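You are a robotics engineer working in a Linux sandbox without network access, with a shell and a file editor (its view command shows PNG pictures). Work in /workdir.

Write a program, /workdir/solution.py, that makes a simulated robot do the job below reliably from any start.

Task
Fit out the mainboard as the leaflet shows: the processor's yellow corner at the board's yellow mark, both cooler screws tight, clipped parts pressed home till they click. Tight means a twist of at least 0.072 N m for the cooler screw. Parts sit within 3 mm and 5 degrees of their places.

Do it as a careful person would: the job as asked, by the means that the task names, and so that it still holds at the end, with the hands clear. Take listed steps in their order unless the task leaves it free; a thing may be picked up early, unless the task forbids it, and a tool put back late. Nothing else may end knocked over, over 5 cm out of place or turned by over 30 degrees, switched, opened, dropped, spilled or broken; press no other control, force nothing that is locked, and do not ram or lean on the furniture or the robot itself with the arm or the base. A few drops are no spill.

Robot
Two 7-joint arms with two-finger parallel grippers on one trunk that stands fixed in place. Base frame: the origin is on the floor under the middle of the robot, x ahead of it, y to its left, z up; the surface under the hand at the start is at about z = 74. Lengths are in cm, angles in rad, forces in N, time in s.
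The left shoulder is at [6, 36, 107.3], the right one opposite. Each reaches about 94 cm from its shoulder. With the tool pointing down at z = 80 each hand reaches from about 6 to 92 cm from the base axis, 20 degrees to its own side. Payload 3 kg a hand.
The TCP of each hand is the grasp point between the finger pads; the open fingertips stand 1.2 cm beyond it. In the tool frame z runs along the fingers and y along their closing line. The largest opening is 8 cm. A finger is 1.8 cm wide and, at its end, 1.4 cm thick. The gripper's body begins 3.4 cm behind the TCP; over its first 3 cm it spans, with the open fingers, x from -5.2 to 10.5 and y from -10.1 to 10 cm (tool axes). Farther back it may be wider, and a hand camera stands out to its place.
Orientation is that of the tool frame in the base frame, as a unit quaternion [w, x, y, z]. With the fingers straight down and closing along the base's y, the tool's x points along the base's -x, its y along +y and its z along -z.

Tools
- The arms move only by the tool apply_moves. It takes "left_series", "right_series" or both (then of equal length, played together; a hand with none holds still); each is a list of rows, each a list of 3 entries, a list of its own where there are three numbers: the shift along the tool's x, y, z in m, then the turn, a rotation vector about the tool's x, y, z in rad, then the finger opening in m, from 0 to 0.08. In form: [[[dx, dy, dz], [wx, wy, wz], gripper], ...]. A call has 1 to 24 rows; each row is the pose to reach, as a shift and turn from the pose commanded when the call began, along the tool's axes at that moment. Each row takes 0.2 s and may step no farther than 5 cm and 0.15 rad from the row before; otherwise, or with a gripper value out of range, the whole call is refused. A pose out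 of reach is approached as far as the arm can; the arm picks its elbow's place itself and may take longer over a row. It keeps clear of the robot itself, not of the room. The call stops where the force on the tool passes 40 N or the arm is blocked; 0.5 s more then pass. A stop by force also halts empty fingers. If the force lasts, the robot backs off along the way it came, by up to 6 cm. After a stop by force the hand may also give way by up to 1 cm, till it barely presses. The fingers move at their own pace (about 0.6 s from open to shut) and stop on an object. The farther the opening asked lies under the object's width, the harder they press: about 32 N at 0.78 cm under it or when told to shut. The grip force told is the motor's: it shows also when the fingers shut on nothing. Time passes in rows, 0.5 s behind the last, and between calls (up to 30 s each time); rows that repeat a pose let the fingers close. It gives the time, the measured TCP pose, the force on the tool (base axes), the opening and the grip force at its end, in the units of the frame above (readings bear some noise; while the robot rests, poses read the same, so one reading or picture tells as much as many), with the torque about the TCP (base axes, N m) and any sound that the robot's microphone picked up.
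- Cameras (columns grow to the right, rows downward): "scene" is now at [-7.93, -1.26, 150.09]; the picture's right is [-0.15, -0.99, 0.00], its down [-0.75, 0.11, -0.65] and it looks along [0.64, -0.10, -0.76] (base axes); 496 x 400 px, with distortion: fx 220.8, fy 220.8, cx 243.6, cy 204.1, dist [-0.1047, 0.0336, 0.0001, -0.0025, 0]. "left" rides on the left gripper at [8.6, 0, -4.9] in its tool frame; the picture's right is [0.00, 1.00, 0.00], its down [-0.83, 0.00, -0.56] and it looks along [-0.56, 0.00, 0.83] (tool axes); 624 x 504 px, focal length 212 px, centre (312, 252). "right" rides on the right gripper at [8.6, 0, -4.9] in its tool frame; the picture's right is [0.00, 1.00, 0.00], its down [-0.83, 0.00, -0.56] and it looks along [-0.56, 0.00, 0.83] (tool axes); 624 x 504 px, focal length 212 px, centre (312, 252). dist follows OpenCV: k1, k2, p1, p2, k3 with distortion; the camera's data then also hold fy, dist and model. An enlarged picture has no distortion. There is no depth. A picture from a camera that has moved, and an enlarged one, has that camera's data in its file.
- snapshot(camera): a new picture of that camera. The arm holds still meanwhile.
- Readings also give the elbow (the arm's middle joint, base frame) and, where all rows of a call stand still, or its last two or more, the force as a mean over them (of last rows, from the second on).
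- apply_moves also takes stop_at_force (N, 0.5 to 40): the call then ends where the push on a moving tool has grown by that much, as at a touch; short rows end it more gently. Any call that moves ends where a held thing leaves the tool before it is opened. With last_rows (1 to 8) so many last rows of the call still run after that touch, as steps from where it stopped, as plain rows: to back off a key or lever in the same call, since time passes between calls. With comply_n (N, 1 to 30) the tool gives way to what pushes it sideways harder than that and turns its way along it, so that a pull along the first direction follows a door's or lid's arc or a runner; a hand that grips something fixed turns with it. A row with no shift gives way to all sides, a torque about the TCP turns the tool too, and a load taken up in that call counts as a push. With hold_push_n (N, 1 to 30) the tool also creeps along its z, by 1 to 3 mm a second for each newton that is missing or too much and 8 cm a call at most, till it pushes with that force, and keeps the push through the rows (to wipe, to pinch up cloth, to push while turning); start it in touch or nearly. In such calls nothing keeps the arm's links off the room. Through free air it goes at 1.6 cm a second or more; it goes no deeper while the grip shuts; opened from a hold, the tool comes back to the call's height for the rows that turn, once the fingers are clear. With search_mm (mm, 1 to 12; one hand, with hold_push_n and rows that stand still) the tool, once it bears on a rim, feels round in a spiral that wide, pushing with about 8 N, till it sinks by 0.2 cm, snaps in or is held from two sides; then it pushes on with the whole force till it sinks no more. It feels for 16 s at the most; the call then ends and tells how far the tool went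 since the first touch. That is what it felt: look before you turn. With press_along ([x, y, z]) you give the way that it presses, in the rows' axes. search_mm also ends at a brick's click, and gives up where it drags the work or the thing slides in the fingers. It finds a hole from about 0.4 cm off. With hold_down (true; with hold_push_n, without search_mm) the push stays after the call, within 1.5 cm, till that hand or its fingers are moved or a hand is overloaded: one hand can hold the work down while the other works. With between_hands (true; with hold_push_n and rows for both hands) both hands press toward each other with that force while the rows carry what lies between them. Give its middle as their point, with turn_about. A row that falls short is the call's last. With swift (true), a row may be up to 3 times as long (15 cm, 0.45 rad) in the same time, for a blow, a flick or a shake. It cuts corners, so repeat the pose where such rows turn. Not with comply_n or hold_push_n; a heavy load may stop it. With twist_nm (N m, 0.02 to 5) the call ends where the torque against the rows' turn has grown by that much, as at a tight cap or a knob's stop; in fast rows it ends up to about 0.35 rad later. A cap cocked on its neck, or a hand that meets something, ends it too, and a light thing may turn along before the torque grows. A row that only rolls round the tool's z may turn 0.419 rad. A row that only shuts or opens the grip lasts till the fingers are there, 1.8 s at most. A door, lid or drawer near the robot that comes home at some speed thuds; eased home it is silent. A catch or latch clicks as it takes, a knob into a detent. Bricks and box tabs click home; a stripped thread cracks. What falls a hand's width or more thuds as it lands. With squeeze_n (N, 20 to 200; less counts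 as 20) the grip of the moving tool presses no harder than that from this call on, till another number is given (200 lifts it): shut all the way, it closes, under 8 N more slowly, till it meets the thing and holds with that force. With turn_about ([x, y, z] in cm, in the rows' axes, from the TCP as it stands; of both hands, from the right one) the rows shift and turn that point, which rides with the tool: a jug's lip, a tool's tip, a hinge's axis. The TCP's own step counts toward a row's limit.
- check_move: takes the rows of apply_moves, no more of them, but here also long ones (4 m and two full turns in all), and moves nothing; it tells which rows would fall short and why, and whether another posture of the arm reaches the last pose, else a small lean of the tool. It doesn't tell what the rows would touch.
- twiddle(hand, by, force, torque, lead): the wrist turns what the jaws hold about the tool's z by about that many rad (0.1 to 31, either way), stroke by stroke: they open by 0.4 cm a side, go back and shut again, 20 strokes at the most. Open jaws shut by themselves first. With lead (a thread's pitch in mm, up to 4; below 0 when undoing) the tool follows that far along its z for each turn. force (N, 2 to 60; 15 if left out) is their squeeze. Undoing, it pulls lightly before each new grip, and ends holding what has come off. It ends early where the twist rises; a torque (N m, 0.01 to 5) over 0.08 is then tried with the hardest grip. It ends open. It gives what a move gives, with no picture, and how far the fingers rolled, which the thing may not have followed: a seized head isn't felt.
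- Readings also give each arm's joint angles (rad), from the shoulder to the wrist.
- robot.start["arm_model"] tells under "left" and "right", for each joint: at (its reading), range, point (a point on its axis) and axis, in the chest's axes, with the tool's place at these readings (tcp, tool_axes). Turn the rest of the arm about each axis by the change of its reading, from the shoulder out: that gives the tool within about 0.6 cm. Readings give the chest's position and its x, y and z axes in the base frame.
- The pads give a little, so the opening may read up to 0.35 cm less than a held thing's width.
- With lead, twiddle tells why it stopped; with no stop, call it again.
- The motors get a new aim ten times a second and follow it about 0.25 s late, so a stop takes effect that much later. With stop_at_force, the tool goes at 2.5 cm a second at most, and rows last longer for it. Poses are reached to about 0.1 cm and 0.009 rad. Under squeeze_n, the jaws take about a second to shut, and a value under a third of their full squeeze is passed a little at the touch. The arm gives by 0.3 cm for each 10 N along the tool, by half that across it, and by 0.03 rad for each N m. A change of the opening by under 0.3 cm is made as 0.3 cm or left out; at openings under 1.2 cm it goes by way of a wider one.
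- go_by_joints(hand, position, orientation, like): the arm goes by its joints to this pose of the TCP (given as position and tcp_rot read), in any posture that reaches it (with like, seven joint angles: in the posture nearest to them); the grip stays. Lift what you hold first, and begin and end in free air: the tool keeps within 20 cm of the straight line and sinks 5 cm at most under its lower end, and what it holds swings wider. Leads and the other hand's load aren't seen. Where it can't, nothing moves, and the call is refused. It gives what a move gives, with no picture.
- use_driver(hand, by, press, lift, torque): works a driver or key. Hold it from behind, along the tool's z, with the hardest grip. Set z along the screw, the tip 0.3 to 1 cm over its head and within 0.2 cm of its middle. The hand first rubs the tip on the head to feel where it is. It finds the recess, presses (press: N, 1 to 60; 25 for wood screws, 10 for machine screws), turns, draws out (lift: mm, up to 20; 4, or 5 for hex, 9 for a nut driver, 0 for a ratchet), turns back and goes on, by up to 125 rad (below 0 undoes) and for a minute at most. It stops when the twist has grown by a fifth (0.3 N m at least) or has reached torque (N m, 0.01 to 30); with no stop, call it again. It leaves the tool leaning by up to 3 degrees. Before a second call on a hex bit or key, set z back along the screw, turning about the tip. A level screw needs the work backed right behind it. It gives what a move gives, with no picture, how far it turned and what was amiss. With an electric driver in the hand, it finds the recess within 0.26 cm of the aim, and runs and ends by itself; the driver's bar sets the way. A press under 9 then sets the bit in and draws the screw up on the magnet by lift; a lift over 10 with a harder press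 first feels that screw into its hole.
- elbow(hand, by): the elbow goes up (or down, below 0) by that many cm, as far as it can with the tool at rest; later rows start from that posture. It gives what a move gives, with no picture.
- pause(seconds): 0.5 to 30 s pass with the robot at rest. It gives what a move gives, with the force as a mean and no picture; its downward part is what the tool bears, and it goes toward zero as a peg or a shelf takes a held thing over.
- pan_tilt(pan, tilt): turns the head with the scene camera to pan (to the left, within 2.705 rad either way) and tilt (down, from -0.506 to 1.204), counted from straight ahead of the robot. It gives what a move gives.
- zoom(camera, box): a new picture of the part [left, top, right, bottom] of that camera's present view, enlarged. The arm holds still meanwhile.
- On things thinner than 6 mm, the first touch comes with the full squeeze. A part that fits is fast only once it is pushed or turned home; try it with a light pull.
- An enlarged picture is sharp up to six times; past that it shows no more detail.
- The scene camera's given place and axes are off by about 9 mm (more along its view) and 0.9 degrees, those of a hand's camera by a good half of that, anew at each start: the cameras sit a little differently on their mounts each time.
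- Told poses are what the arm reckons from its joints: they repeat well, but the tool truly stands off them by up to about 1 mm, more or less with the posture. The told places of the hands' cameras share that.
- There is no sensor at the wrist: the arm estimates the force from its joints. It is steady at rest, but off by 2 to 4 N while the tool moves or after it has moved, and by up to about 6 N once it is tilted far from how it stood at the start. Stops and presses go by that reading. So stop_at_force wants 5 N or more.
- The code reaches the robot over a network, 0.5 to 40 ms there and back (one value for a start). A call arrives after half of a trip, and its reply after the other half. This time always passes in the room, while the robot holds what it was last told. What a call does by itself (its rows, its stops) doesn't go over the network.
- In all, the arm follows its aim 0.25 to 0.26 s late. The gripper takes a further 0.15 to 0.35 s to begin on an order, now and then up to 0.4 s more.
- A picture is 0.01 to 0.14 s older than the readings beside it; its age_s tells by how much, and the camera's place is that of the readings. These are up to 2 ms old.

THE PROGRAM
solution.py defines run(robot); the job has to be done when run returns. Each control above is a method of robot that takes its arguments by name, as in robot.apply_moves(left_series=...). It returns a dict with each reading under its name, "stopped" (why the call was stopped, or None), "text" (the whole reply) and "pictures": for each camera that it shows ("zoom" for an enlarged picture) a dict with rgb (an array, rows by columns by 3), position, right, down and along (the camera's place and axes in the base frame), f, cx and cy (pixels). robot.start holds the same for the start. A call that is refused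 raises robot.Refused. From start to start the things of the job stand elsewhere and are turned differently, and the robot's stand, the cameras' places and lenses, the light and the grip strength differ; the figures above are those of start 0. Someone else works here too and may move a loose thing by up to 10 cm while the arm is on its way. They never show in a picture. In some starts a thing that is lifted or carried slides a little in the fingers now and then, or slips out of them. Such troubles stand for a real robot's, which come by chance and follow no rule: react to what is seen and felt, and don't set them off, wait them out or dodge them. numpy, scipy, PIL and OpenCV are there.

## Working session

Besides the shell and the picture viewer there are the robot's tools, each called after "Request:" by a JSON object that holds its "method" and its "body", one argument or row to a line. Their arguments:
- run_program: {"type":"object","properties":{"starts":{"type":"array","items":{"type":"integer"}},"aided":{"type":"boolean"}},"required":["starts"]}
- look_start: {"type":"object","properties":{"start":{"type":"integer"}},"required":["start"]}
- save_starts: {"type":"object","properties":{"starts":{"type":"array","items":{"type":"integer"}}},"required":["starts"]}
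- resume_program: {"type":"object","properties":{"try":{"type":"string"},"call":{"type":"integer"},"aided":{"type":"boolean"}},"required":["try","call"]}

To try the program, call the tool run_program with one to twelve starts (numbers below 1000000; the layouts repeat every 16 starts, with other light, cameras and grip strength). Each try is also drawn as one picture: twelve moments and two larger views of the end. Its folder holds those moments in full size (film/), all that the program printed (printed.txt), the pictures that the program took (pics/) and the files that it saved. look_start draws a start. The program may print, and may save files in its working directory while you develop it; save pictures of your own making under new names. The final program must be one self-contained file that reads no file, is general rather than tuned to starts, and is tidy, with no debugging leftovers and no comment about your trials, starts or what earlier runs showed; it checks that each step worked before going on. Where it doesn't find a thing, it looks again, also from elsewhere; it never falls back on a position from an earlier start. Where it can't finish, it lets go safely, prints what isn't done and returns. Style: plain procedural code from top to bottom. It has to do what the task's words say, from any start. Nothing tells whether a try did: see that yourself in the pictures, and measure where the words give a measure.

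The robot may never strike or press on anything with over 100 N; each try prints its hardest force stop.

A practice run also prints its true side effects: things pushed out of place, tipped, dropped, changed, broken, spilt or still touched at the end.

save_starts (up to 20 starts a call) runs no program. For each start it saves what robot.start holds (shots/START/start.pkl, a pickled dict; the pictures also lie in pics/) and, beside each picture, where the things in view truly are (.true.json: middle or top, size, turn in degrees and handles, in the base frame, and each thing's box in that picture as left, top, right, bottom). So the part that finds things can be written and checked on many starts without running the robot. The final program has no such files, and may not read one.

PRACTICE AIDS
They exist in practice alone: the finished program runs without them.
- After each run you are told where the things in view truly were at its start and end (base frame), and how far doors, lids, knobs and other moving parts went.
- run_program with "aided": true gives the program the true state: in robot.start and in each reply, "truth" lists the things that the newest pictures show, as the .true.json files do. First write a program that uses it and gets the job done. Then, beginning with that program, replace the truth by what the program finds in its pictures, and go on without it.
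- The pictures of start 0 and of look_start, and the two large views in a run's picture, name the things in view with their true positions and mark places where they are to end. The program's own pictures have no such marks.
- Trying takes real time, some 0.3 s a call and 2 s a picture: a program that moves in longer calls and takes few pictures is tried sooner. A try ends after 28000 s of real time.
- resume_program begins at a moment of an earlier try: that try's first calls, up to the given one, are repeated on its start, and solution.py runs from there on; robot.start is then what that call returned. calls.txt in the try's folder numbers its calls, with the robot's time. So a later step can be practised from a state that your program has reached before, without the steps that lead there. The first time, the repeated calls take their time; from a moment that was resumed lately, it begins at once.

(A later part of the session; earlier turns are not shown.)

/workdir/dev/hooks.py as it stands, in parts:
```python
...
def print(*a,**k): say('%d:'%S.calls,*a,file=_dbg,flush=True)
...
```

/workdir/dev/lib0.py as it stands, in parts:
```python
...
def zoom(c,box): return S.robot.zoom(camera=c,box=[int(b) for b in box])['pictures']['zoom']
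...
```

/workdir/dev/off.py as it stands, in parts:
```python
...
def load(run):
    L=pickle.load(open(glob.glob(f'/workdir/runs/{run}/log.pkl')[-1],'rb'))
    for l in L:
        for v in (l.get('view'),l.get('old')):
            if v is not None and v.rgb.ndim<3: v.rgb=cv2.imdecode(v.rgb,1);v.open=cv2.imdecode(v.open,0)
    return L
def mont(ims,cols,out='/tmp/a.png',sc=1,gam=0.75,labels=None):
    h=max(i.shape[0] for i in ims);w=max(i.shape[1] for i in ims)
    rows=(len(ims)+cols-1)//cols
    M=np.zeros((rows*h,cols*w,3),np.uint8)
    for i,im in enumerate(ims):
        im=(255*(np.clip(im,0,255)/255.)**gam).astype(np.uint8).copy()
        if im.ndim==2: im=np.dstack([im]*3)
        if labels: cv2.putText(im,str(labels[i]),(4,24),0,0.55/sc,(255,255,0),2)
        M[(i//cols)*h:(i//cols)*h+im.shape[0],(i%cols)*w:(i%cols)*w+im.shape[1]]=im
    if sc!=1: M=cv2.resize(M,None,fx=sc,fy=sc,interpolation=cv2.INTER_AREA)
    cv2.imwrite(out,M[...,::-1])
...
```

Request:
{"method": "run_program", "body": {
  "starts": [256,257,258,259,260,262,263,264]
}}

```text
start 256: the program ran to its end; ended at 1155 s after 788 calls; force stops 0; side effects: none; picture: runs/044_start256/film.png
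truly, at the start (base frame, cm): bare mainboard middle [58.6, -14.3, 76.1], turned 173.0 degrees; processor middle [49.0, 10.0, 75.7], turned -98.0 degrees; socket frame middle [48.8, 25.1, 74.4], turned 145.0 degrees; processor cooler middle [77.3, 13.7, 75.8], turned 142.0 degrees; tall regulator heat sink middle [58.9, 24.4, 75.1], turned 93.0 degrees; low regulator heat sink middle [58.6, 15.9, 74.7], turned 134.0 degrees; chipset heat sink middle [50.0, 34.4, 74.6], turned -69.0 degrees; drive heat sink middle [65.2, 15.9, 74.5], turned -102.0 degrees; cooler screw middle [58.1, 9.4, 74.4], turned 166.0 degrees; cooler screw middle [48.7, 1.4, 74.4], turned -116.0 degrees; cooler fan middle [73.0, 31.4, 74.7], turned 85.0 degrees; memory stick middle [48.7, -44.0, 76.3], turned -171.0 degrees; memory stick middle [53.1, -43.4, 76.3], turned -171.0 degrees; video card middle [64.0, -52.2, 75.6], turned -22.0 degrees; network card middle [59.1, -43.0, 77.6], turned -81.0 degrees; card holder middle [59.2, -43.4, 75.4], turned -81.0 degrees
truly, at the end (base frame, cm): bare mainboard middle [58.6, -14.3, 76.1], turned 173.0 degrees; processor middle [59.5, -18.4, 76.1], turned 173.0 degrees; socket frame middle [59.5, -18.4, 76.0], turned -7.0 degrees; processor cooler middle [59.5, -18.5, 78.1], turned 173.0 degrees; tall regulator heat sink middle [66.6, -19.7, 76.9], turned 173.0 degrees; low regulator heat sink middle [58.9, -23.2, 76.5], turned -7.0 degrees; chipset heat sink middle [51.5, -6.6, 76.4], turned -7.0 degrees; drive heat sink middle [62.3, -13.3, 76.3], turned -7.0 degrees; cooler screw middle [54.8, -17.9, 76.6], turned 52.0 degrees; cooler screw middle [64.2, -19.0, 76.6], turned -137.0 degrees; cooler fan middle [59.5, -18.5, 80.1], turned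 -7.0 degrees; memory stick middle [51.7, -16.3, 77.6], turned 173.0 degrees; memory stick middle [49.3, -16.0, 77.6], turned 173.0 degrees; video card middle [60.7, -9.2, 79.2], turned 173.0 degrees; network card middle [65.1, -5.6, 78.8], turned 173.0 degrees; card holder middle [59.1, -43.4, 75.4], turned -81.0 degrees
truly, parts that move: way bar (green end pushed in: it drives in; red: o slides from -5 (shut) to 5 (open) mm: 5 at the start, 5 to 5 on the way, 5 at the end
All parts are fitted and both screws are tight.

start 257: the program ran to its end; ended at 1367 s after 924 calls; force stops 0; side effects: none; picture: runs/044_start257/film.png
truly, at the start (base frame, cm): bare mainboard middle [58.8, -0.1, 76.1], turned 86.0 degrees; processor middle [47.0, 18.7, 75.7], turned -103.0 degrees; socket frame middle [51.2, 41.6, 74.4], turned -92.0 degrees; processor cooler middle [69.2, 34.4, 75.8], turned -98.0 degrees; tall regulator heat sink middle [54.9, 51.4, 75.1], turned -6.0 degrees; low regulator heat sink middle [53.5, 28.8, 74.7], turned -72.0 degrees; chipset heat sink middle [66.8, 45.4, 74.6], turned -90.0 degrees; drive heat sink middle [45.3, 29.3, 74.5], turned -135.0 degrees; cooler screw middle [68.3, 25.1, 74.4], turned -43.0 degrees; cooler screw middle [68.9, 20.8, 74.4], turned -27.0 degrees; cooler fan middle [78.4, 21.5, 74.7], turned -105.0 degrees; memory stick middle [46.8, -24.0, 76.3], turned 180.0 degrees; memory stick middle [51.2, -24.0, 76.3], turned 180.0 degrees; video card middle [71.6, -22.3, 75.5], turned -142.0 degrees; network card middle [57.1, -24.5, 77.6], turned -90.0 degrees; card holder middle [57.2, -25.0, 75.4], turned -90.0 degrees
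truly, at the end (base frame, cm): bare mainboard middle [58.7, -0.1, 76.1], turned 86.0 degrees; processor middle [54.6, -1.2, 76.1], turned 86.0 degrees; socket frame middle [54.6, -1.2, 76.0], turned -4.0 degrees; processor cooler middle [54.6, -1.2, 78.1], turned 86.0 degrees; tall regulator heat sink middle [53.7, -8.4, 76.9], turned -94.0 degrees; low regulator heat sink middle [49.8, -0.9, 76.5], turned -94.0 degrees; chipset heat sink middle [66.0, 7.5, 76.4], turned 86.0 degrees; drive heat sink middle [59.9, -3.8, 76.3], turned -94.0 degrees; cooler screw middle [54.9, 3.5, 76.6], turned -33.0 degrees; cooler fan middle [54.6, -1.2, 80.1], turned 86.0 degrees; memory stick middle [56.3, 6.7, 77.6], turned 86.0 degrees; memory stick middle [56.5, 9.1, 77.6], turned 86.0 degrees; video card middle [63.9, -1.9, 79.2], turned 86.0 degrees; network card middle [67.7, -6.1, 78.8], turned 86.0 degrees; electric cross screwdriver middle [78.0, -45.4, 89.9], turned -89.0 degrees; way bar (green end pushed in: it drives in; red: o middle [77.5, -45.3, 84.8], slid to 0.5 (shut -0.5, open 0.5)
truly, parts that move: way bar (green end pushed in: it drives in; red: o slides from -5 (shut) to 5 (open) mm: 5 at the start, 5 to 5 on the way, 5 at the end
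All parts are fitted and both screws are tight.

start 258: the program ran to its end; ended at 1396 s after 1032 calls; force stops 1, the hardest at 40 N; side effects: none; picture: runs/044_start258/film.png
truly, at the start (base frame, cm): bare mainboard middle [51.8, -10.0, 76.1], turned -90.0 degrees; processor middle [38.4, 10.9, 75.7], turned -90.0 degrees; socket frame middle [35.2, -2.4, 74.4], turned -53.0 degrees; processor cooler middle [59.8, 18.2, 75.8], turned -87.0 degrees; tall regulator heat sink middle [46.3, 17.4, 75.1], turned -160.0 degrees; low regulator heat sink middle [67.0, 0.2, 74.7], turned -76.0 degrees; chipset heat sink middle [70.9, 25.7, 74.6], turned -65.0 degrees; drive heat sink middle [46.3, 35.8, 74.5], turned 36.0 degrees; cooler screw middle [53.2, 15.2, 74.4], turned -102.0 degrees; cooler fan middle [37.1, 23.3, 74.7], turned 34.0 degrees; memory stick middle [36.2, -40.0, 76.3], turned -164.0 degrees; memory stick middle [40.4, -38.7, 76.3], turned -164.0 degrees; video card middle [62.0, -27.7, 75.4], turned -14.0 degrees; network card middle [46.3, -37.5, 77.6], turned -73.0 degrees; cross screwdriver middle [68.4, -46.0, 84.1], turned -52.0 degrees; leaflet middle [81.5, -3.1, 87.3], turned -91.0 degrees
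truly, at the end (base frame, cm): bare mainboard middle [51.6, -10.0, 76.1], turned -90.0 degrees; processor middle [55.5, -8.5, 76.1], turned -90.0 degrees; socket frame middle [55.5, -8.5, 76.0], turned 0.0 degrees; processor cooler middle [55.6, -8.6, 78.1], turned -90.0 degrees; tall regulator heat sink middle [55.9, -1.4, 76.9], turned 91.0 degrees; low regulator heat sink middle [60.4, -8.5, 76.5], turned -90.0 degrees; chipset heat sink middle [44.8, -18.0, 76.4], turned -90.0 degrees; drive heat sink middle [50.2, -6.4, 76.3], turned -90.0 degrees; cooler screw middle [55.5, -3.9, 76.6], turned 149.0 degrees; cooler screw middle [55.6, -13.3, 76.6], turned 132.0 degrees; cooler fan middle [55.6, -8.6, 80.1], turned 0.0 degrees; memory stick middle [54.4, -16.6, 77.6], turned -89.0 degrees; memory stick middle [54.4, -19.0, 77.6], turned -90.0 degrees; video card middle [46.2, -8.6, 79.2], turned -90.0 degrees; network card middle [42.1, -4.6, 78.8], turned -90.0 degrees; cross screwdriver middle [68.4, -46.0, 84.1], turned -52.0 degrees
truly, parts that move: way bar (green end pushed in: it drives in; red: o slides from -5 (shut) to 5 (open) mm: 5 at the start, 5 to 5 on the way, 5 at the end
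Trying again: the video card has to be gripped anew to be pressed home
Trying again: the fingers did not get hold of the video card
Trying again: the fingers did not get hold of the video card
All parts are fitted and both screws are tight.

start 259: the program ran to its end; ended at 1236 s after 831 calls; force stops 0; side effects: none; picture: runs/044_start259/film.png
truly, at the start (base frame, cm): bare mainboard middle [51.9, -14.4, 76.1], turned 1.0 degrees; processor middle [42.2, 8.2, 75.7], turned -100.0 degrees; socket frame middle [52.7, 17.6, 74.4], turned -77.0 degrees; processor cooler middle [72.5, 8.0, 75.8], turned -72.0 degrees; tall regulator heat sink middle [47.9, 36.4, 75.1], turned 63.0 degrees; low regulator heat sink middle [66.7, 22.9, 74.7], turned -32.0 degrees; chipset heat sink middle [39.9, 21.2, 74.6], turned 83.0 degrees; drive heat sink middle [72.7, -15.4, 74.5], turned -84.0 degrees; cooler screw middle [61.1, 11.5, 74.4], turned 6.0 degrees; cooler screw middle [44.4, 1.4, 74.4], turned -96.0 degrees; cooler fan middle [89.4, 14.9, 74.7], turned -86.0 degrees; memory stick middle [42.2, -45.3, 76.3], turned -166.0 degrees; memory stick middle [46.5, -44.2, 76.3], turned -166.0 degrees; video card middle [66.9, -34.7, 75.4], turned -37.0 degrees; network card middle [52.4, -43.2, 77.6], turned -76.0 degrees; screw block middle [55.3, 4.5, 74.7], turned 0.0 degrees
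truly, at the end (base frame, cm): bare mainboard middle [51.9, -14.5, 76.1], turned 1.0 degrees; processor middle [50.5, -10.4, 76.1], turned 1.0 degrees; socket frame middle [50.5, -10.4, 76.0], turned 1.0 degrees; processor cooler middle [50.4, -10.4, 78.1], turned -180.0 degrees; tall regulator heat sink middle [43.2, -10.1, 76.9], turned 1.0 degrees; low regulator heat sink middle [50.4, -5.7, 76.5], turned -180.0 degrees; chipset heat sink middle [60.0, -21.2, 76.4], turned 1.0 degrees; drive heat sink middle [48.3, -15.9, 76.3], turned 1.0 degrees; cooler screw middle [55.1, -10.4, 76.6], turned 41.0 degrees; cooler screw middle [45.8, -10.5, 76.6], turned 54.0 degrees; cooler fan middle [50.4, -10.4, 80.1], turned 90.0 degrees; memory stick middle [58.5, -11.6, 77.6], turned 1.0 degrees; memory stick middle [60.9, -11.6, 77.6], turned 1.0 degrees; video card middle [50.5, -19.8, 79.2], turned 1.0 degrees; network card middle [46.6, -23.9, 78.8], turned 1.0 degrees; electric cross screwdriver middle [74.6, -58.2, 89.9], turned -88.0 degrees
Trying again: the low sink is no longer where it was
All parts are fitted and both screws are tight.

start 260: the program ran to its end; ended at 1602 s after 1052 calls; force stops 1, the hardest at 40 N; side effects: none; picture: runs/044_start260/film.png
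truly, at the start (base frame, cm): bare mainboard middle [47.3, -16.4, 76.1], turned -89.0 degrees; processor middle [44.7, 3.3, 75.7], turned -87.0 degrees; socket frame middle [42.3, 14.6, 74.4], turned -63.0 degrees; processor cooler middle [71.6, 11.5, 75.8], turned 102.0 degrees; tall regulator heat sink middle [62.0, 22.9, 75.1], turned -126.0 degrees; low regulator heat sink middle [64.5, -11.7, 74.7], turned -1.0 degrees; chipset heat sink middle [53.1, 14.6, 74.6], turned -95.0 degrees; drive heat sink middle [53.2, 25.6, 74.5], turned 32.0 degrees; cooler screw middle [64.5, 1.3, 74.4], turned 151.0 degrees; cooler screw middle [61.3, -2.7, 74.4], turned 108.0 degrees; cooler fan middle [76.1, 22.7, 74.7], turned 14.0 degrees; memory stick middle [41.1, -46.6, 76.3], turned -160.0 degrees; memory stick middle [45.2, -45.1, 76.3], turned -160.0 degrees; video card middle [67.6, -22.4, 75.1], turned 88.0 degrees; network card middle [51.0, -43.5, 77.6], turned -70.0 degrees; cross screwdriver middle [74.6, -50.4, 84.1], turned -106.0 degrees
truly, at the end (base frame, cm): bare mainboard middle [47.1, -16.4, 76.1], turned -89.0 degrees; processor middle [51.1, -14.9, 76.1], turned -89.0 degrees; socket frame middle [51.1, -14.9, 76.0], turned -179.0 degrees; processor cooler middle [51.1, -14.9, 78.1], turned 91.0 degrees; tall regulator heat sink middle [51.3, -7.7, 76.9], turned 91.0 degrees; low regulator heat sink middle [55.9, -14.8, 76.5], turned 91.0 degrees; chipset heat sink middle [40.5, -24.5, 76.4], turned -89.0 degrees; drive heat sink middle [45.6, -12.8, 76.3], turned -89.0 degrees; cooler screw middle [51.2, -19.6, 76.6], turned -145.0 degrees; cooler screw middle [51.0, -10.2, 76.6], turned 148.0 degrees; cooler fan middle [51.1, -14.9, 80.1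], turned -179.0 degrees; memory stick middle [50.1, -22.9, 77.6], turned -89.0 degrees; memory stick middle [50.1, -25.3, 77.6], turned -89.0 degrees; video card middle [41.7, -15.0, 79.2], turned -89.0 degrees; network card middle [37.6, -11.2, 78.8], turned -89.0 degrees; electric cross screwdriver middle [72.1, -58.5, 89.9], turned -106.0 degrees
Trying again: the screw 1 has slipped out of the fingers
Trying again: the memory 1 has slipped out of the fingers
Trying again: the fingers met something
Trying again: the memory 1 has to be gripped anew to be pressed home
Trying again: the network card has slipped out of the fingers
All parts are fitted and both screws are tight.

start 262: the program ran to its end; ended at 1079 s after 753 calls; force stops 0; side effects: none; picture: runs/044_start262/film.png
truly, at the start (base frame, cm): bare mainboard middle [51.4, -10.5, 76.1], turned -94.0 degrees; processor middle [48.5, 18.3, 75.7], turned -83.0 degrees; socket frame middle [32.2, 23.2, 74.4], turned 77.0 degrees; processor cooler middle [72.0, 20.1, 75.8], turned -75.0 degrees; tall regulator heat sink middle [62.9, 10.1, 75.1], turned 61.0 degrees; low regulator heat sink middle [46.6, 25.9, 74.7], turned -44.0 degrees; chipset heat sink middle [38.6, 10.5, 74.6], turned 8.0 degrees; drive heat sink middle [57.0, 26.0, 74.5], turned 141.0 degrees; cooler screw middle [65.9, 3.6, 74.4], turned 71.0 degrees; cooler screw middle [58.1, 15.4, 74.4], turned -132.0 degrees; cooler fan middle [47.3, 36.2, 74.7], turned -27.0 degrees; memory stick middle [41.4, -39.5, 76.3], turned -177.0 degrees; memory stick middle [45.8, -39.3, 76.3], turned -177.0 degrees; video card middle [56.6, -48.5, 75.7], turned -20.0 degrees; network card middle [51.8, -39.5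, 77.6], turned -87.0 degrees; processor rest middle [48.5, 18.3, 74.7], turned -83.0 degrees
truly, at the end (base frame, cm): bare mainboard middle [51.4, -10.5, 76.1], turned -94.0 degrees; processor middle [55.5, -9.4, 76.1], turned -94.0 degrees; socket frame middle [55.5, -9.4, 76.0], turned -4.0 degrees; processor cooler middle [55.4, -9.4, 78.1], turned -94.0 degrees; tall regulator heat sink middle [56.4, -2.2, 76.9], turned 86.0 degrees; low regulator heat sink middle [60.2, -9.7, 76.5], turned -94.0 degrees; chipset heat sink middle [44.0, -18.0, 76.4], turned 86.0 degrees; drive heat sink middle [50.2, -6.8, 76.3], turned 86.0 degrees; cooler screw middle [55.8, -4.7, 76.6], turned 142.0 degrees; cooler screw middle [55.1, -14.1, 76.6], turned 141.0 degrees; cooler fan middle [55.4, -9.4, 80.1], turned -4.0 degrees; memory stick middle [53.7, -17.3, 77.6], turned -94.0 degrees; memory stick middle [53.5, -19.7, 77.6], turned -94.0 degrees; video card middle [46.1, -8.6, 79.2], turned -94.0 degrees; network card middle [42.4, -4.4, 78.8], turned -94.0 degrees; electric cross screwdriver middle [70.7, -50.9, 89.9], turned -96.0 degrees
truly, parts that move: electric cross screwdriver shaft turns from 0 (shut) to 360 (open) degrees: -4675.3 at the start, -4675.3 to -4675.3 on the way, -4675.3 at the end
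All parts are fitted and both screws are tight.

start 263: the program ran to its end; ended at 1255 s after 846 calls; force stops 0; side effects: none; picture: runs/044_start263/film.png
truly, at the start (base frame, cm): bare mainboard middle [42.1, -12.3, 76.1], turned 177.0 degrees; processor middle [35.8, 4.7, 75.7], turned -94.0 degrees; socket frame middle [35.7, 13.5, 74.4], turned -88.0 degrees; processor cooler middle [70.2, 17.0, 75.8], turned -8.0 degrees; tall regulator heat sink middle [47.7, 31.8, 75.1], turned -64.0 degrees; low regulator heat sink middle [66.5, -21.0, 74.7], turned 59.0 degrees; chipset heat sink middle [41.3, 23.4, 74.6], turned -62.0 degrees; drive heat sink middle [61.6, -2.8, 74.5], turned 133.0 degrees; cooler screw middle [57.2, 11.3, 74.4], turned 92.0 degrees; cooler screw middle [49.6, 13.8, 74.4], turned -48.0 degrees; cooler fan middle [67.8, 28.1, 74.7], turned -128.0 degrees; memory stick middle [35.0, -43.8, 76.3], turned -179.0 degrees; memory stick middle [39.4, -43.7, 76.3], turned -179.0 degrees; video card middle [60.7, -34.6, 75.5], turned 52.0 degrees; network card middle [45.4, -44.2, 77.6], turned -89.0 degrees; cross screwdriver middle [67.2, -53.5, 84.1], turned -82.0 degrees
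truly, at the end (base frame, cm): bare mainboard middle [42.0, -12.4, 76.1], turned 177.0 degrees; processor middle [43.3, -16.5, 76.1], turned 177.0 degrees; socket frame middle [43.3, -16.5, 76.0], turned -93.0 degrees; processor cooler middle [43.2, -16.4, 78.1], turned 177.0 degrees; tall regulator heat sink middle [50.4, -17.2, 76.9], turned -3.0 degrees; low regulator heat sink middle [43.0, -21.2, 76.5], turned -3.0 degrees; chipset heat sink middle [34.4, -5.2, 76.4], turned 177.0 degrees; drive heat sink middle [45.7, -11.2, 76.3], turned 177.0 degrees; cooler screw middle [38.5, -16.2, 76.6], turned 55.0 degrees; cooler screw middle [47.9, -16.7, 76.6], turned 49.0 degrees; cooler fan middle [43.2, -16.4, 80.1], turned -93.0 degrees; memory stick middle [35.3, -14.8, 77.6], turned 177.0 degrees; memory stick middle [32.9, -14.7, 77.6], turned 177.0 degrees; video card middle [43.8, -7.1, 79.2], turned 177.0 degrees; network card middle [47.9, -3.3, 78.8], turned 177.0 degrees; electric cross screwdriver middle [68.3, -61.8, 89.9], turned -82.0 degrees
Trying again: the processor has slipped out of the fingers
Trying again: the frame is no longer where it was
All parts are fitted and both screws are tight.

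start 264: the program ran to its end; ended at 2238 s after 1375 calls; force stops 2, the hardest at 40 N; side effects: mb screws was pushed out of place; picture: runs/044_start264/film.png
truly, at the start (base frame, cm): bare mainboard middle [65.6, -0.7, 76.1], turned 0.0 degrees; processor middle [49.5, 20.0, 75.7], turned -114.0 degrees; socket frame middle [62.9, 38.3, 74.4], turned -15.0 degrees; processor cooler middle [68.8, 21.3, 75.8], turned -177.0 degrees; tall regulator heat sink middle [55.0, 35.5, 75.1], turned 25.0 degrees; low regulator heat sink middle [83.5, 25.8, 74.7], turned 54.0 degrees; chipset heat sink middle [47.6, 38.5, 74.6], turned -99.0 degrees; drive heat sink middle [43.0, 29.9, 74.5], turned 93.0 degrees; cooler screw middle [57.6, 24.1, 74.4], turned 167.0 degrees; cooler screw middle [50.8, 11.8, 74.4], turned 71.0 degrees; cooler fan middle [74.0, 35.6, 74.7], turned 27.0 degrees; memory stick middle [46.2, -28.7, 76.3], turned 177.0 degrees; memory stick middle [50.6, -29.0, 76.3], turned 177.0 degrees; video card middle [72.4, -17.5, 75.4], turned 150.0 degrees; network card middle [56.5, -29.8, 77.6], turned -93.0 degrees; processor rest middle [49.5, 20.0, 74.7], turned -114.0 degrees
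truly, at the end (base frame, cm): bare mainboard middle [65.6, -0.7, 76.1], turned 0.0 degrees; processor middle [64.2, 3.3, 76.1], turned 0.0 degrees; socket frame middle [64.2, 3.3, 76.0], turned 0.0 degrees; processor cooler middle [64.2, 3.3, 78.1], turned 180.0 degrees; tall regulator heat sink middle [57.0, 3.7, 76.9], turned 0.0 degrees; low regulator heat sink middle [64.2, 8.1, 76.5], turned 0.0 degrees; chipset heat sink middle [73.6, -7.5, 76.4], turned 0.0 degrees; drive heat sink middle [62.0, -2.1, 76.3], turned 180.0 degrees; cooler screw middle [68.9, 3.3, 76.6], turned 65.0 degrees; cooler screw middle [59.5, 3.3, 76.6], turned 50.0 degrees; cooler fan middle [64.2, 3.3, 80.1], turned 90.0 degrees; memory stick middle [72.2, 2.1, 77.6], turned 0.0 degrees; memory stick middle [74.6, 2.1, 77.6], turned 0.0 degrees; video card middle [64.1, -6.0, 79.2], turned 0.0 degrees; network card middle [60.2, -10.1, 78.8], turned 0.0 degrees; electric cross screwdriver middle [75.0, -51.7, 89.9], turned -96.0 degrees
Trying again: the screw 1 has slipped out of the fingers
Trying again: the screw 1 has slipped out of the fingers
Trying again: the fingers did not get hold of the screw 1
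Trying again: the network card has slipped out of the fingers
Trying again: the video card does not click home
All parts are fitted and both screws are tight.
```

```bash
cd /workdir
ls runs/044_start264 runs/044_start264/film; ls runs/044_start264/pics | wc -l; cat runs/044_start264/printed.txt; grep -n -i "stop\|force" runs/044_start264/calls.txt | head
```

```text
runs/044_start264:
calls.txt
film
film.png
pics
printed.txt
solution.py

runs/044_start264/film:
00_0s.png
01_67s.png
02_130s.png
03_202s.png
04_321s.png
05_492s.png
06_813s.png
07_1003s.png
08_1258s.png
09_1548s.png
10_1910s.png
11_2238s.png
440
Trying again: the screw 1 has slipped out of the fingers
Trying again: the screw 1 has slipped out of the fingers
Trying again: the fingers did not get hold of the screw 1
Trying again: the network card has slipped out of the fingers
Trying again: the video card does not click home
All parts are fitted and both screws are tight.
```

View /workdir/runs/044_start264/film.png

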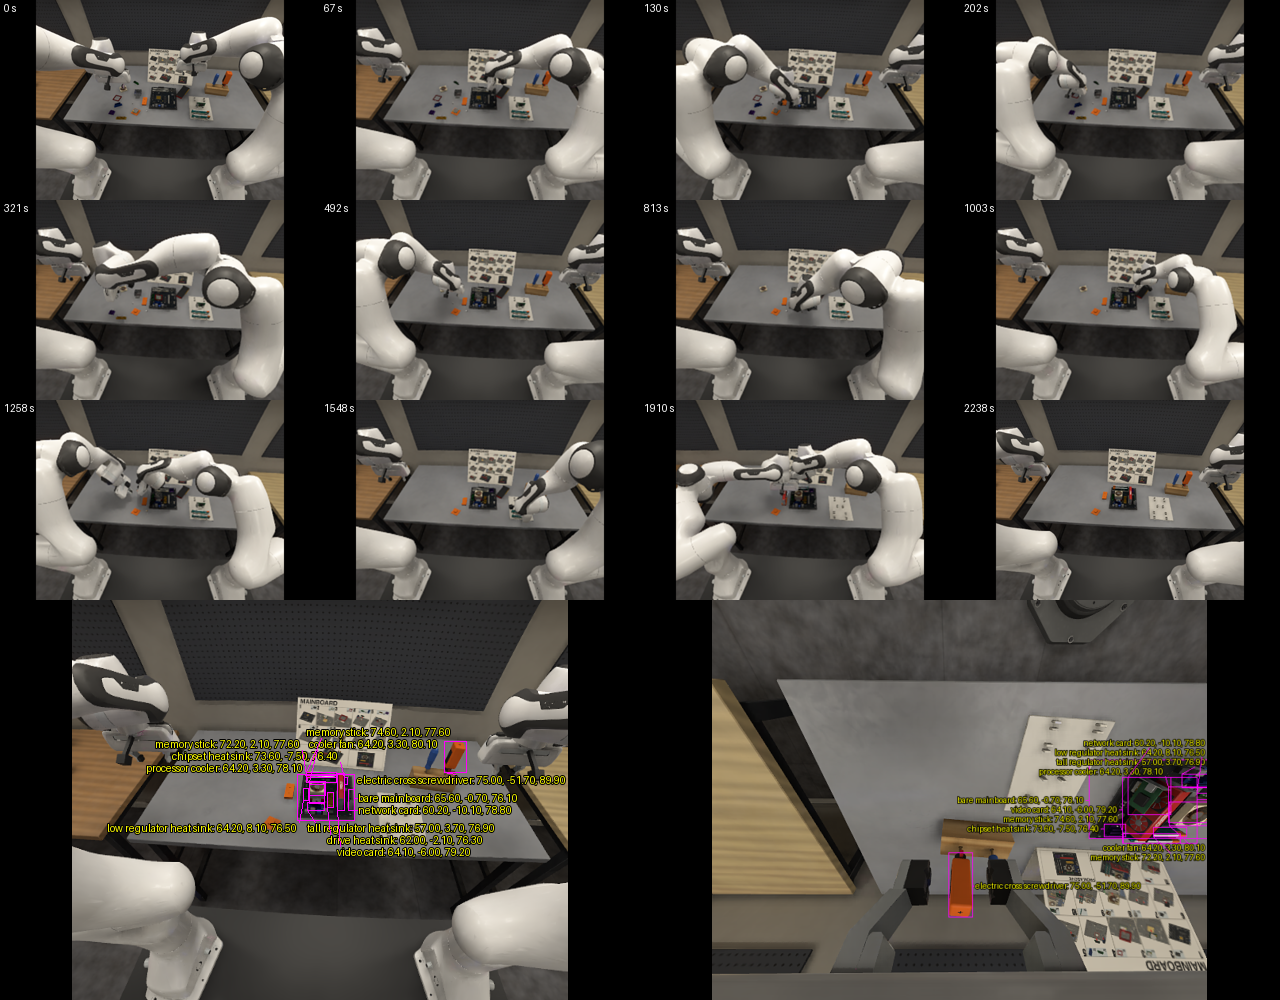

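```bash
cd /workdir && python3 - <<'E'
import cv2,glob,numpy as np
fs=sorted(glob.glob('runs/044_start264/film/*.png'));ims=[]
for f in fs:
    im=cv2.imread(f);h,w=im.shape[:2]
    c=cv2.resize(im[int(.38*h):int(.62*h),int(.30*w):int(.62*w)],(400,240),interpolation=cv2.INTER_CUBIC);cv2.putText(c,f.split('/')[-1],(4,20),0,.6,(0,255,255),2);ims.append(c)
cv2.imwrite('/tmp/a.png',np.vstack([np.hstack(ims[i:i+4]) for i in (0,4,8)]))
E
ls runs/044_start264/pics | sed -n '1,6p;200,203p'; tail -3 runs/044_start264/calls.txt
```

```text
000_left.json
000_left.png
000_right.json
000_right.png
000_scene.json
000_scene.png
1427_zoom.png
1428_zoom.json
1428_zoom.png
142_zoom.json
1372 2232.6 s apply_moves
1373 2235.5 s apply_moves
1374 2238.4 s apply_moves
```

View /tmp/a.png

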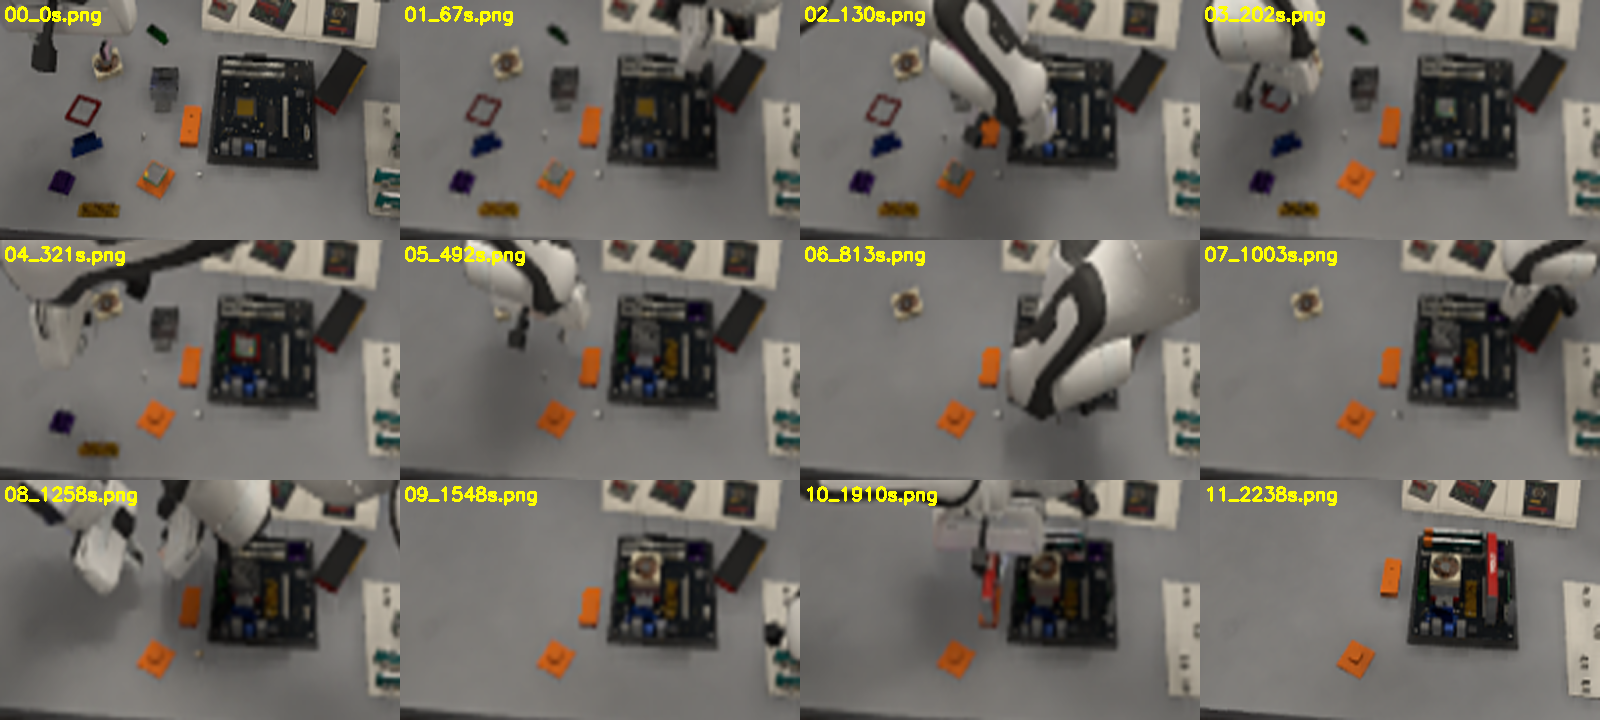

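```bash
cd /workdir && cat > dev/pv.py <<'E'
# pv.py run from to cols scale : montage of the saved pictures by picture number
import sys,glob,cv2,numpy as np,json,os
run,a,b=sys.argv[1],int(sys.argv[2]),int(sys.argv[3]);cols=int(sys.argv[4]);sc=float(sys.argv[5])
fs=sorted(((int(os.path.basename(f).split('_')[0]),f) for f in glob.glob(f'/workdir/runs/{run}*/pics/*zoom.png')))
ims=[]
for n,f in fs:
    if a<=n<=b:
        im=cv2.resize(cv2.imread(f),(int(624*sc),int(504*sc)),interpolation=cv2.INTER_AREA);im=(255*(im/255.)**.75).astype(np.uint8);cv2.putText(im,str(n),(4,16),0,.5,(0,255,255),2);ims.append(im)
ims+=[ims[0]*0]*(-len(ims)%cols)
cv2.imwrite('/tmp/a.png',np.vstack([np.hstack(ims[i:i+cols]) for i in range(0,len(ims),cols)]));print(len(ims),fs[-1][0])
E
awk '$2>1880 && $4=="zoom"{printf "%s:%s ",$1,$2}' runs/044_start264/calls.txt; ls runs/044_start264/pics/*zoom.png | sed 's/.*\///; s/_.*//' | sort -n | tail -40 | tr '\n' ' '
```

```text
1134:1888.1 1135:1888.1 1163:1922.6 1164:1922.8 1165:1922.8 1189:1945.3 1190:1945.5 1191:1945.6 1211:1981.1 1212:1981.2 1213:1981.4 1233:2018.0 1234:2018.2 1235:2018.3 1259:2057.8 1260:2057.9 1266:2069.8 1276:2086.7 1279:2091.5 1283:2098.7 1285:2100.6 1287:2103.4 1290:2109.1 1292:2111.3 1295:2114.9 1297:2118.1 1299:2120.1 1301:2122.1 1305:2132.6 1309:2138.0 1312:2142.1 1316:2157.4 1319:2162.1 1324:2170.2 1331:2178.1 1338:2191.4 1341:2194.4 1352:2205.3 1359:2220.1 1360:2220.2 1198 1199 1228 1229 1230 1254 1255 1256 1276 1277 1278 1299 1300 1301 1325 1326 1333 1343 1346 1350 1352 1354 1357 1359 1362 1365 1367 1369 1373 1377 1380 1384 1387 1392 1399 1406 1409 1420 1427 1428 
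```

```bash
cd /workdir && python3 dev/pv.py 044_start264 1198 1428 8 0.3
```

```text
40 1428
```

View /tmp/a.png

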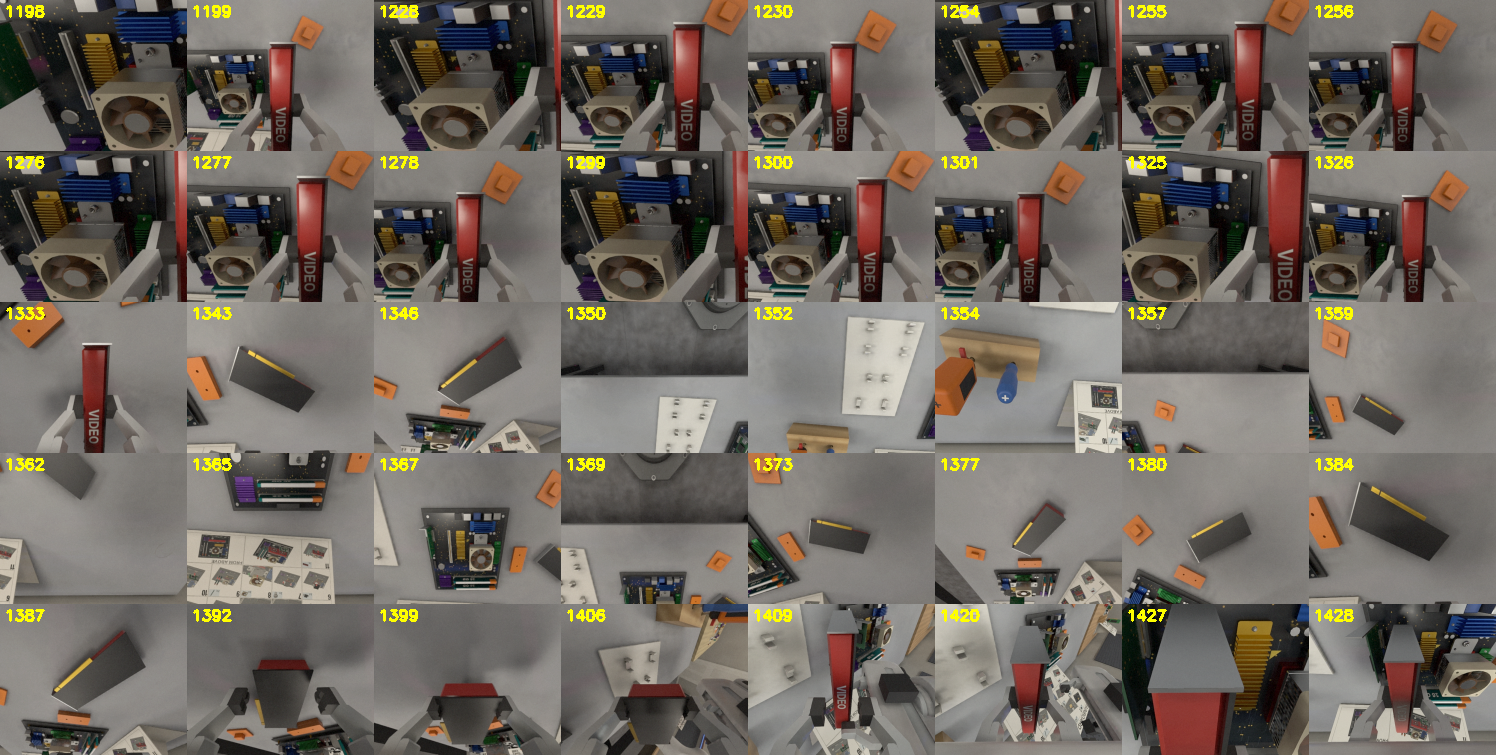

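```bash
cd /workdir && sed -n 1085,1165p runs/044_start264/calls.txt | awk '{printf "%s:%s:%s ",$1,$2,substr($4,1,5)}'; echo; ls runs/044_start264/pics/*zoom.png | sed 's/.*\///; s/_.*//' | sort -n | tail -52 | head -14 | tr '\n' ' '; for n in 1198 1199 1228; do python3 -c "
import json;d=json.load(open('runs/044_start264/pics/${n}_zoom.json'));print({k:v for k,v in d.items() if k not in('f','cx','cy')})" | cut -c1-400; done; python3 - <<'E'
import cv2
im=cv2.imread('/workdir/runs/044_start264/film/10_1910s.png');cv2.imwrite('/tmp/b.png',cv2.resize(im,None,fx=1.8,fy=1.8,interpolation=cv2.INTER_CUBIC))
E
```

```text
1085:1793.7:apply 1086:1794.7:pause 1087:1797.0:apply 1088:1797.7:apply 1089:1798.8:pause 1090:1799.5:apply 1091:1800.5:pause 1092:1801.7:apply 1093:1802.8:apply 1094:1804.1:apply 1095:1806.0:apply 1096:1807.0:pause 1097:1807.1:zoom 1098:1808.2:elbow 1099:1810.7:apply 1100:1813.2:apply 1101:1815.6:apply 1102:1819.2:apply 1103:1822.5:apply 1104:1825.8:apply 1105:1826.9:pause 1106:1826.9:zoom 1107:1827.0:zoom 1108:1830.5:apply 1109:1833.8:apply 1110:1837.3:apply 1111:1841.2:apply 1112:1842.3:pause 1113:1842.3:zoom 1114:1846.6:apply 1115:1849.5:apply 1116:1852.3:apply 1117:1854.8:apply 1118:1857.5:apply 1119:1858.5:pause 1120:1858.5:zoom 1121:1858.6:zoom 1122:1862.1:apply 1123:1865.3:apply 1124:1869.4:apply 1125:1872.6:apply 1126:1873.6:pause 1127:1873.6:zoom 1128:1874.0:zoom 1129:1881.0:apply 1130:1883.2:apply 1131:1884.9:apply 1132:1887.0:apply 1133:1888.0:pause 1134:1888.1:zoom 1135:1888.1:zoom 1136:1888.9:apply 1137:1889.9:pause 1138:1890.7:apply 1139:1891.7:pause 1140:1892.4:apply 1141:1893.4:pause 1142:1894.2:apply 1143:1895.2:pause 1144:1896.1:apply 1145:1897.1:apply 1146:1910.2:apply 1147:1910.9:apply 1148:1911.7:apply 1149:1912.4:apply 1150:1913.1:apply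 1151:1913.8:apply 1152:1914.6:apply 1153:1915.3:apply 1154:1916.0:apply 1155:1916.8:apply 1156:1917.5:apply 1157:1918.2:apply 1158:1919.0:apply 1159:1919.7:apply 1160:1920.4:apply 1161:1921.5:apply 1162:1922.6:pause 1163:1922.6:zoom 1164:1922.8:zoom 1165:1922.8:zoom 
1129 1136 1144 1147 1160 1170 1171 1177 1184 1185 1191 1192 1198 1199 {'position': [50.54, 13.45, 94.28], 'right': [0.0049, 0.9999, -0.01], 'down': [0.9418, -0.0013, 0.3361], 'along': [0.3361, -0.0111, -0.9418], 'age_s': 0.05}
{'position': [50.55, 13.45, 94.28], 'right': [0.0049, 0.9999, -0.01], 'down': [0.9418, -0.0013, 0.3361], 'along': [0.3361, -0.0111, -0.9418], 'age_s': 0.034}
{'position': [50.44, 13.54, 90.29], 'right': [-0.0023, 1.0, -0.0023], 'down': [0.9474, 0.003, 0.3199], 'along': [0.3199, -0.0014, -0.9474], 'age_s': 0.047}
```

View /tmp/b.png

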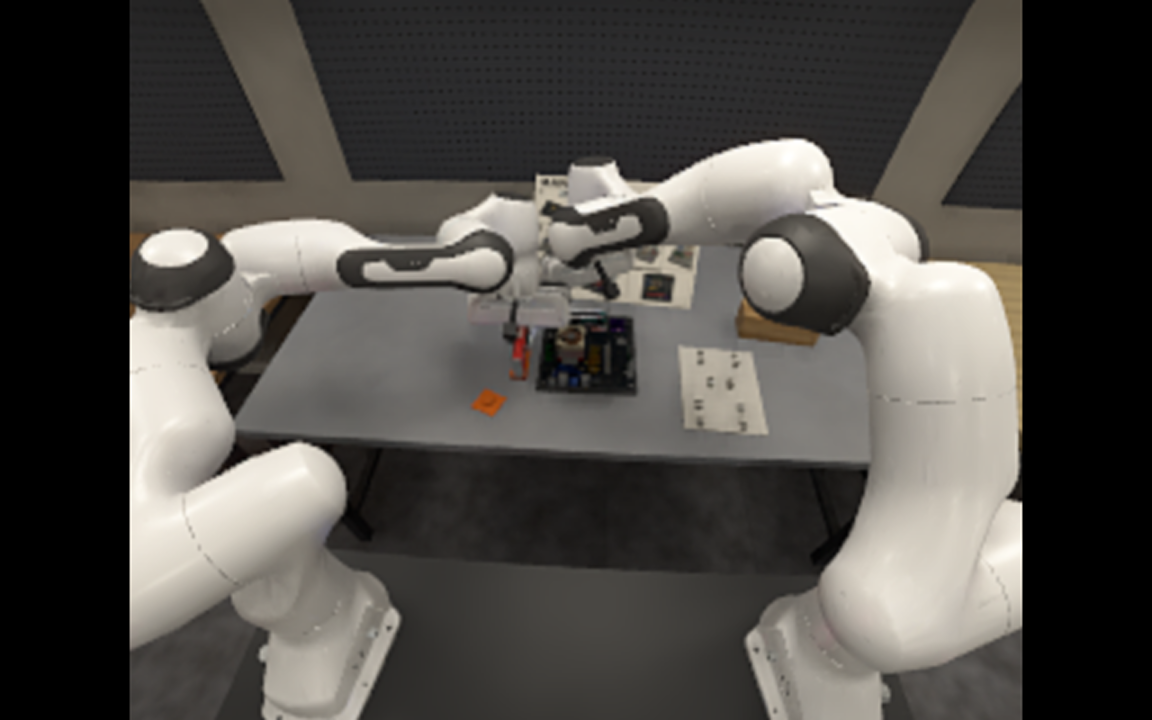

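```bash
cd /workdir && python3 dev/pv.py 044_start264 1170 1185 3 0.8
```

```text
6 1428
```

View /tmp/a.png

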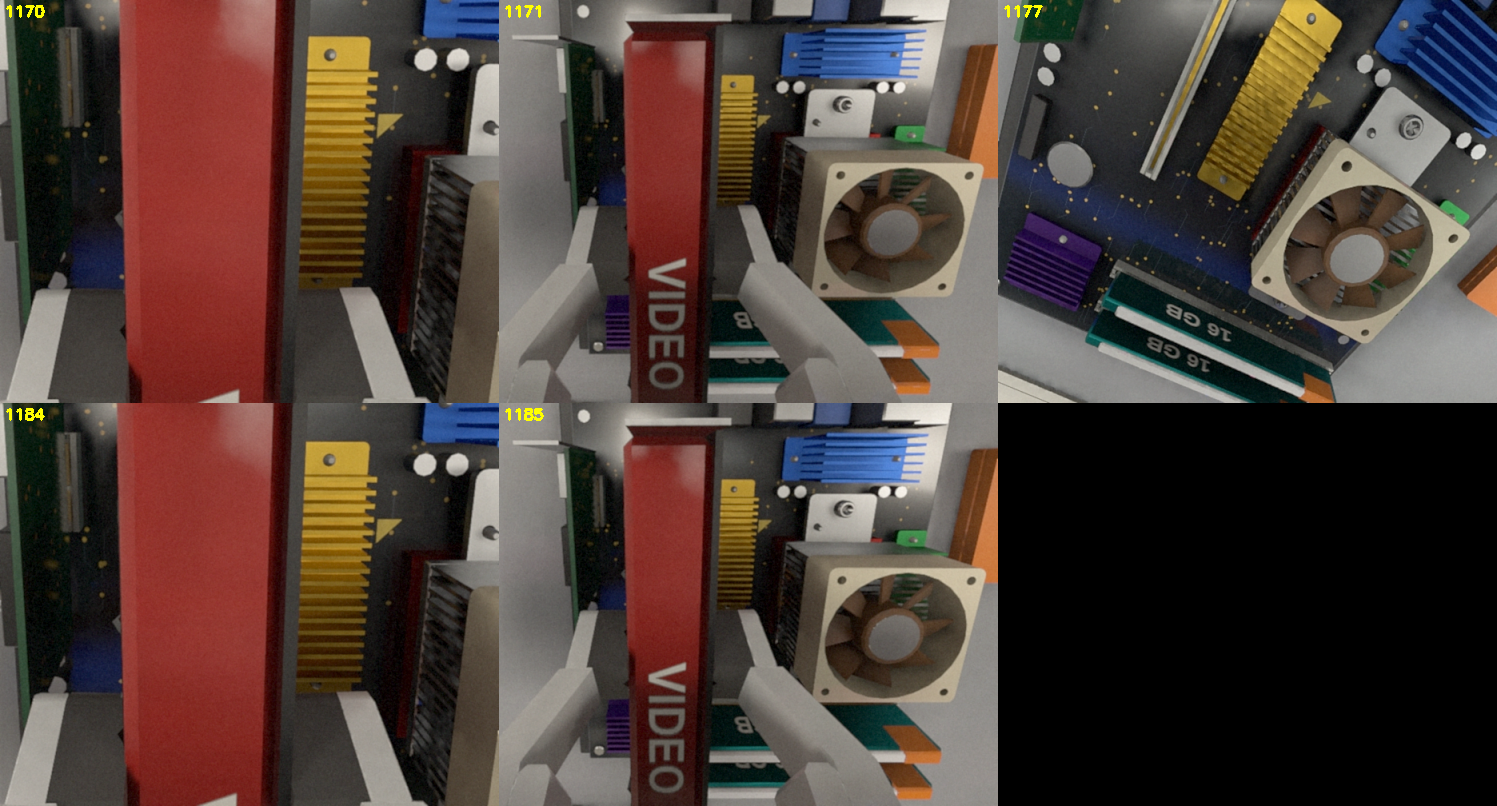

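```bash
cd /workdir && ls runs/044_start258/pics/*zoom.png | sed 's/.*\///; s/_.*//' | sort -n | tail -42 | tr '\n' ' '; python3 dev/pv.py 044_start258 $(ls runs/044_start258/pics/*zoom.png | sed 's/.*\///; s/_.*//' | sort -n | tail -40 | head -1) 9999 8 0.3; echo; for f in runs/042*/debug.txt runs/043*/debug.txt; do awk '/CHECKPOINT over video/{printf "%s | ", a} /: dots /{a=b" "($3=="None"?"None":$NF); b=($3=="None"?"None":$NF)}' $f; done
```

```text
809 825 830 839 843 844 858 861 867 874 882 885 896 907 908 923 924 945 946 967 970 974 984 987 995 1009 1013 1016 1019 1022 1025 1028 1032 1035 1038 1042 1046 1049 1057 1074 1077 1078 40 1078

43) 26) | 55) 16) | 43) 33) | None 34) | 38) 27) | 44) 21) | 61) 19) | 35) 25) | 41) 23) | None None | 26) 17) | 43) 24) | 41) 23) | 36) 19) | None 22) | None 23) | 
```

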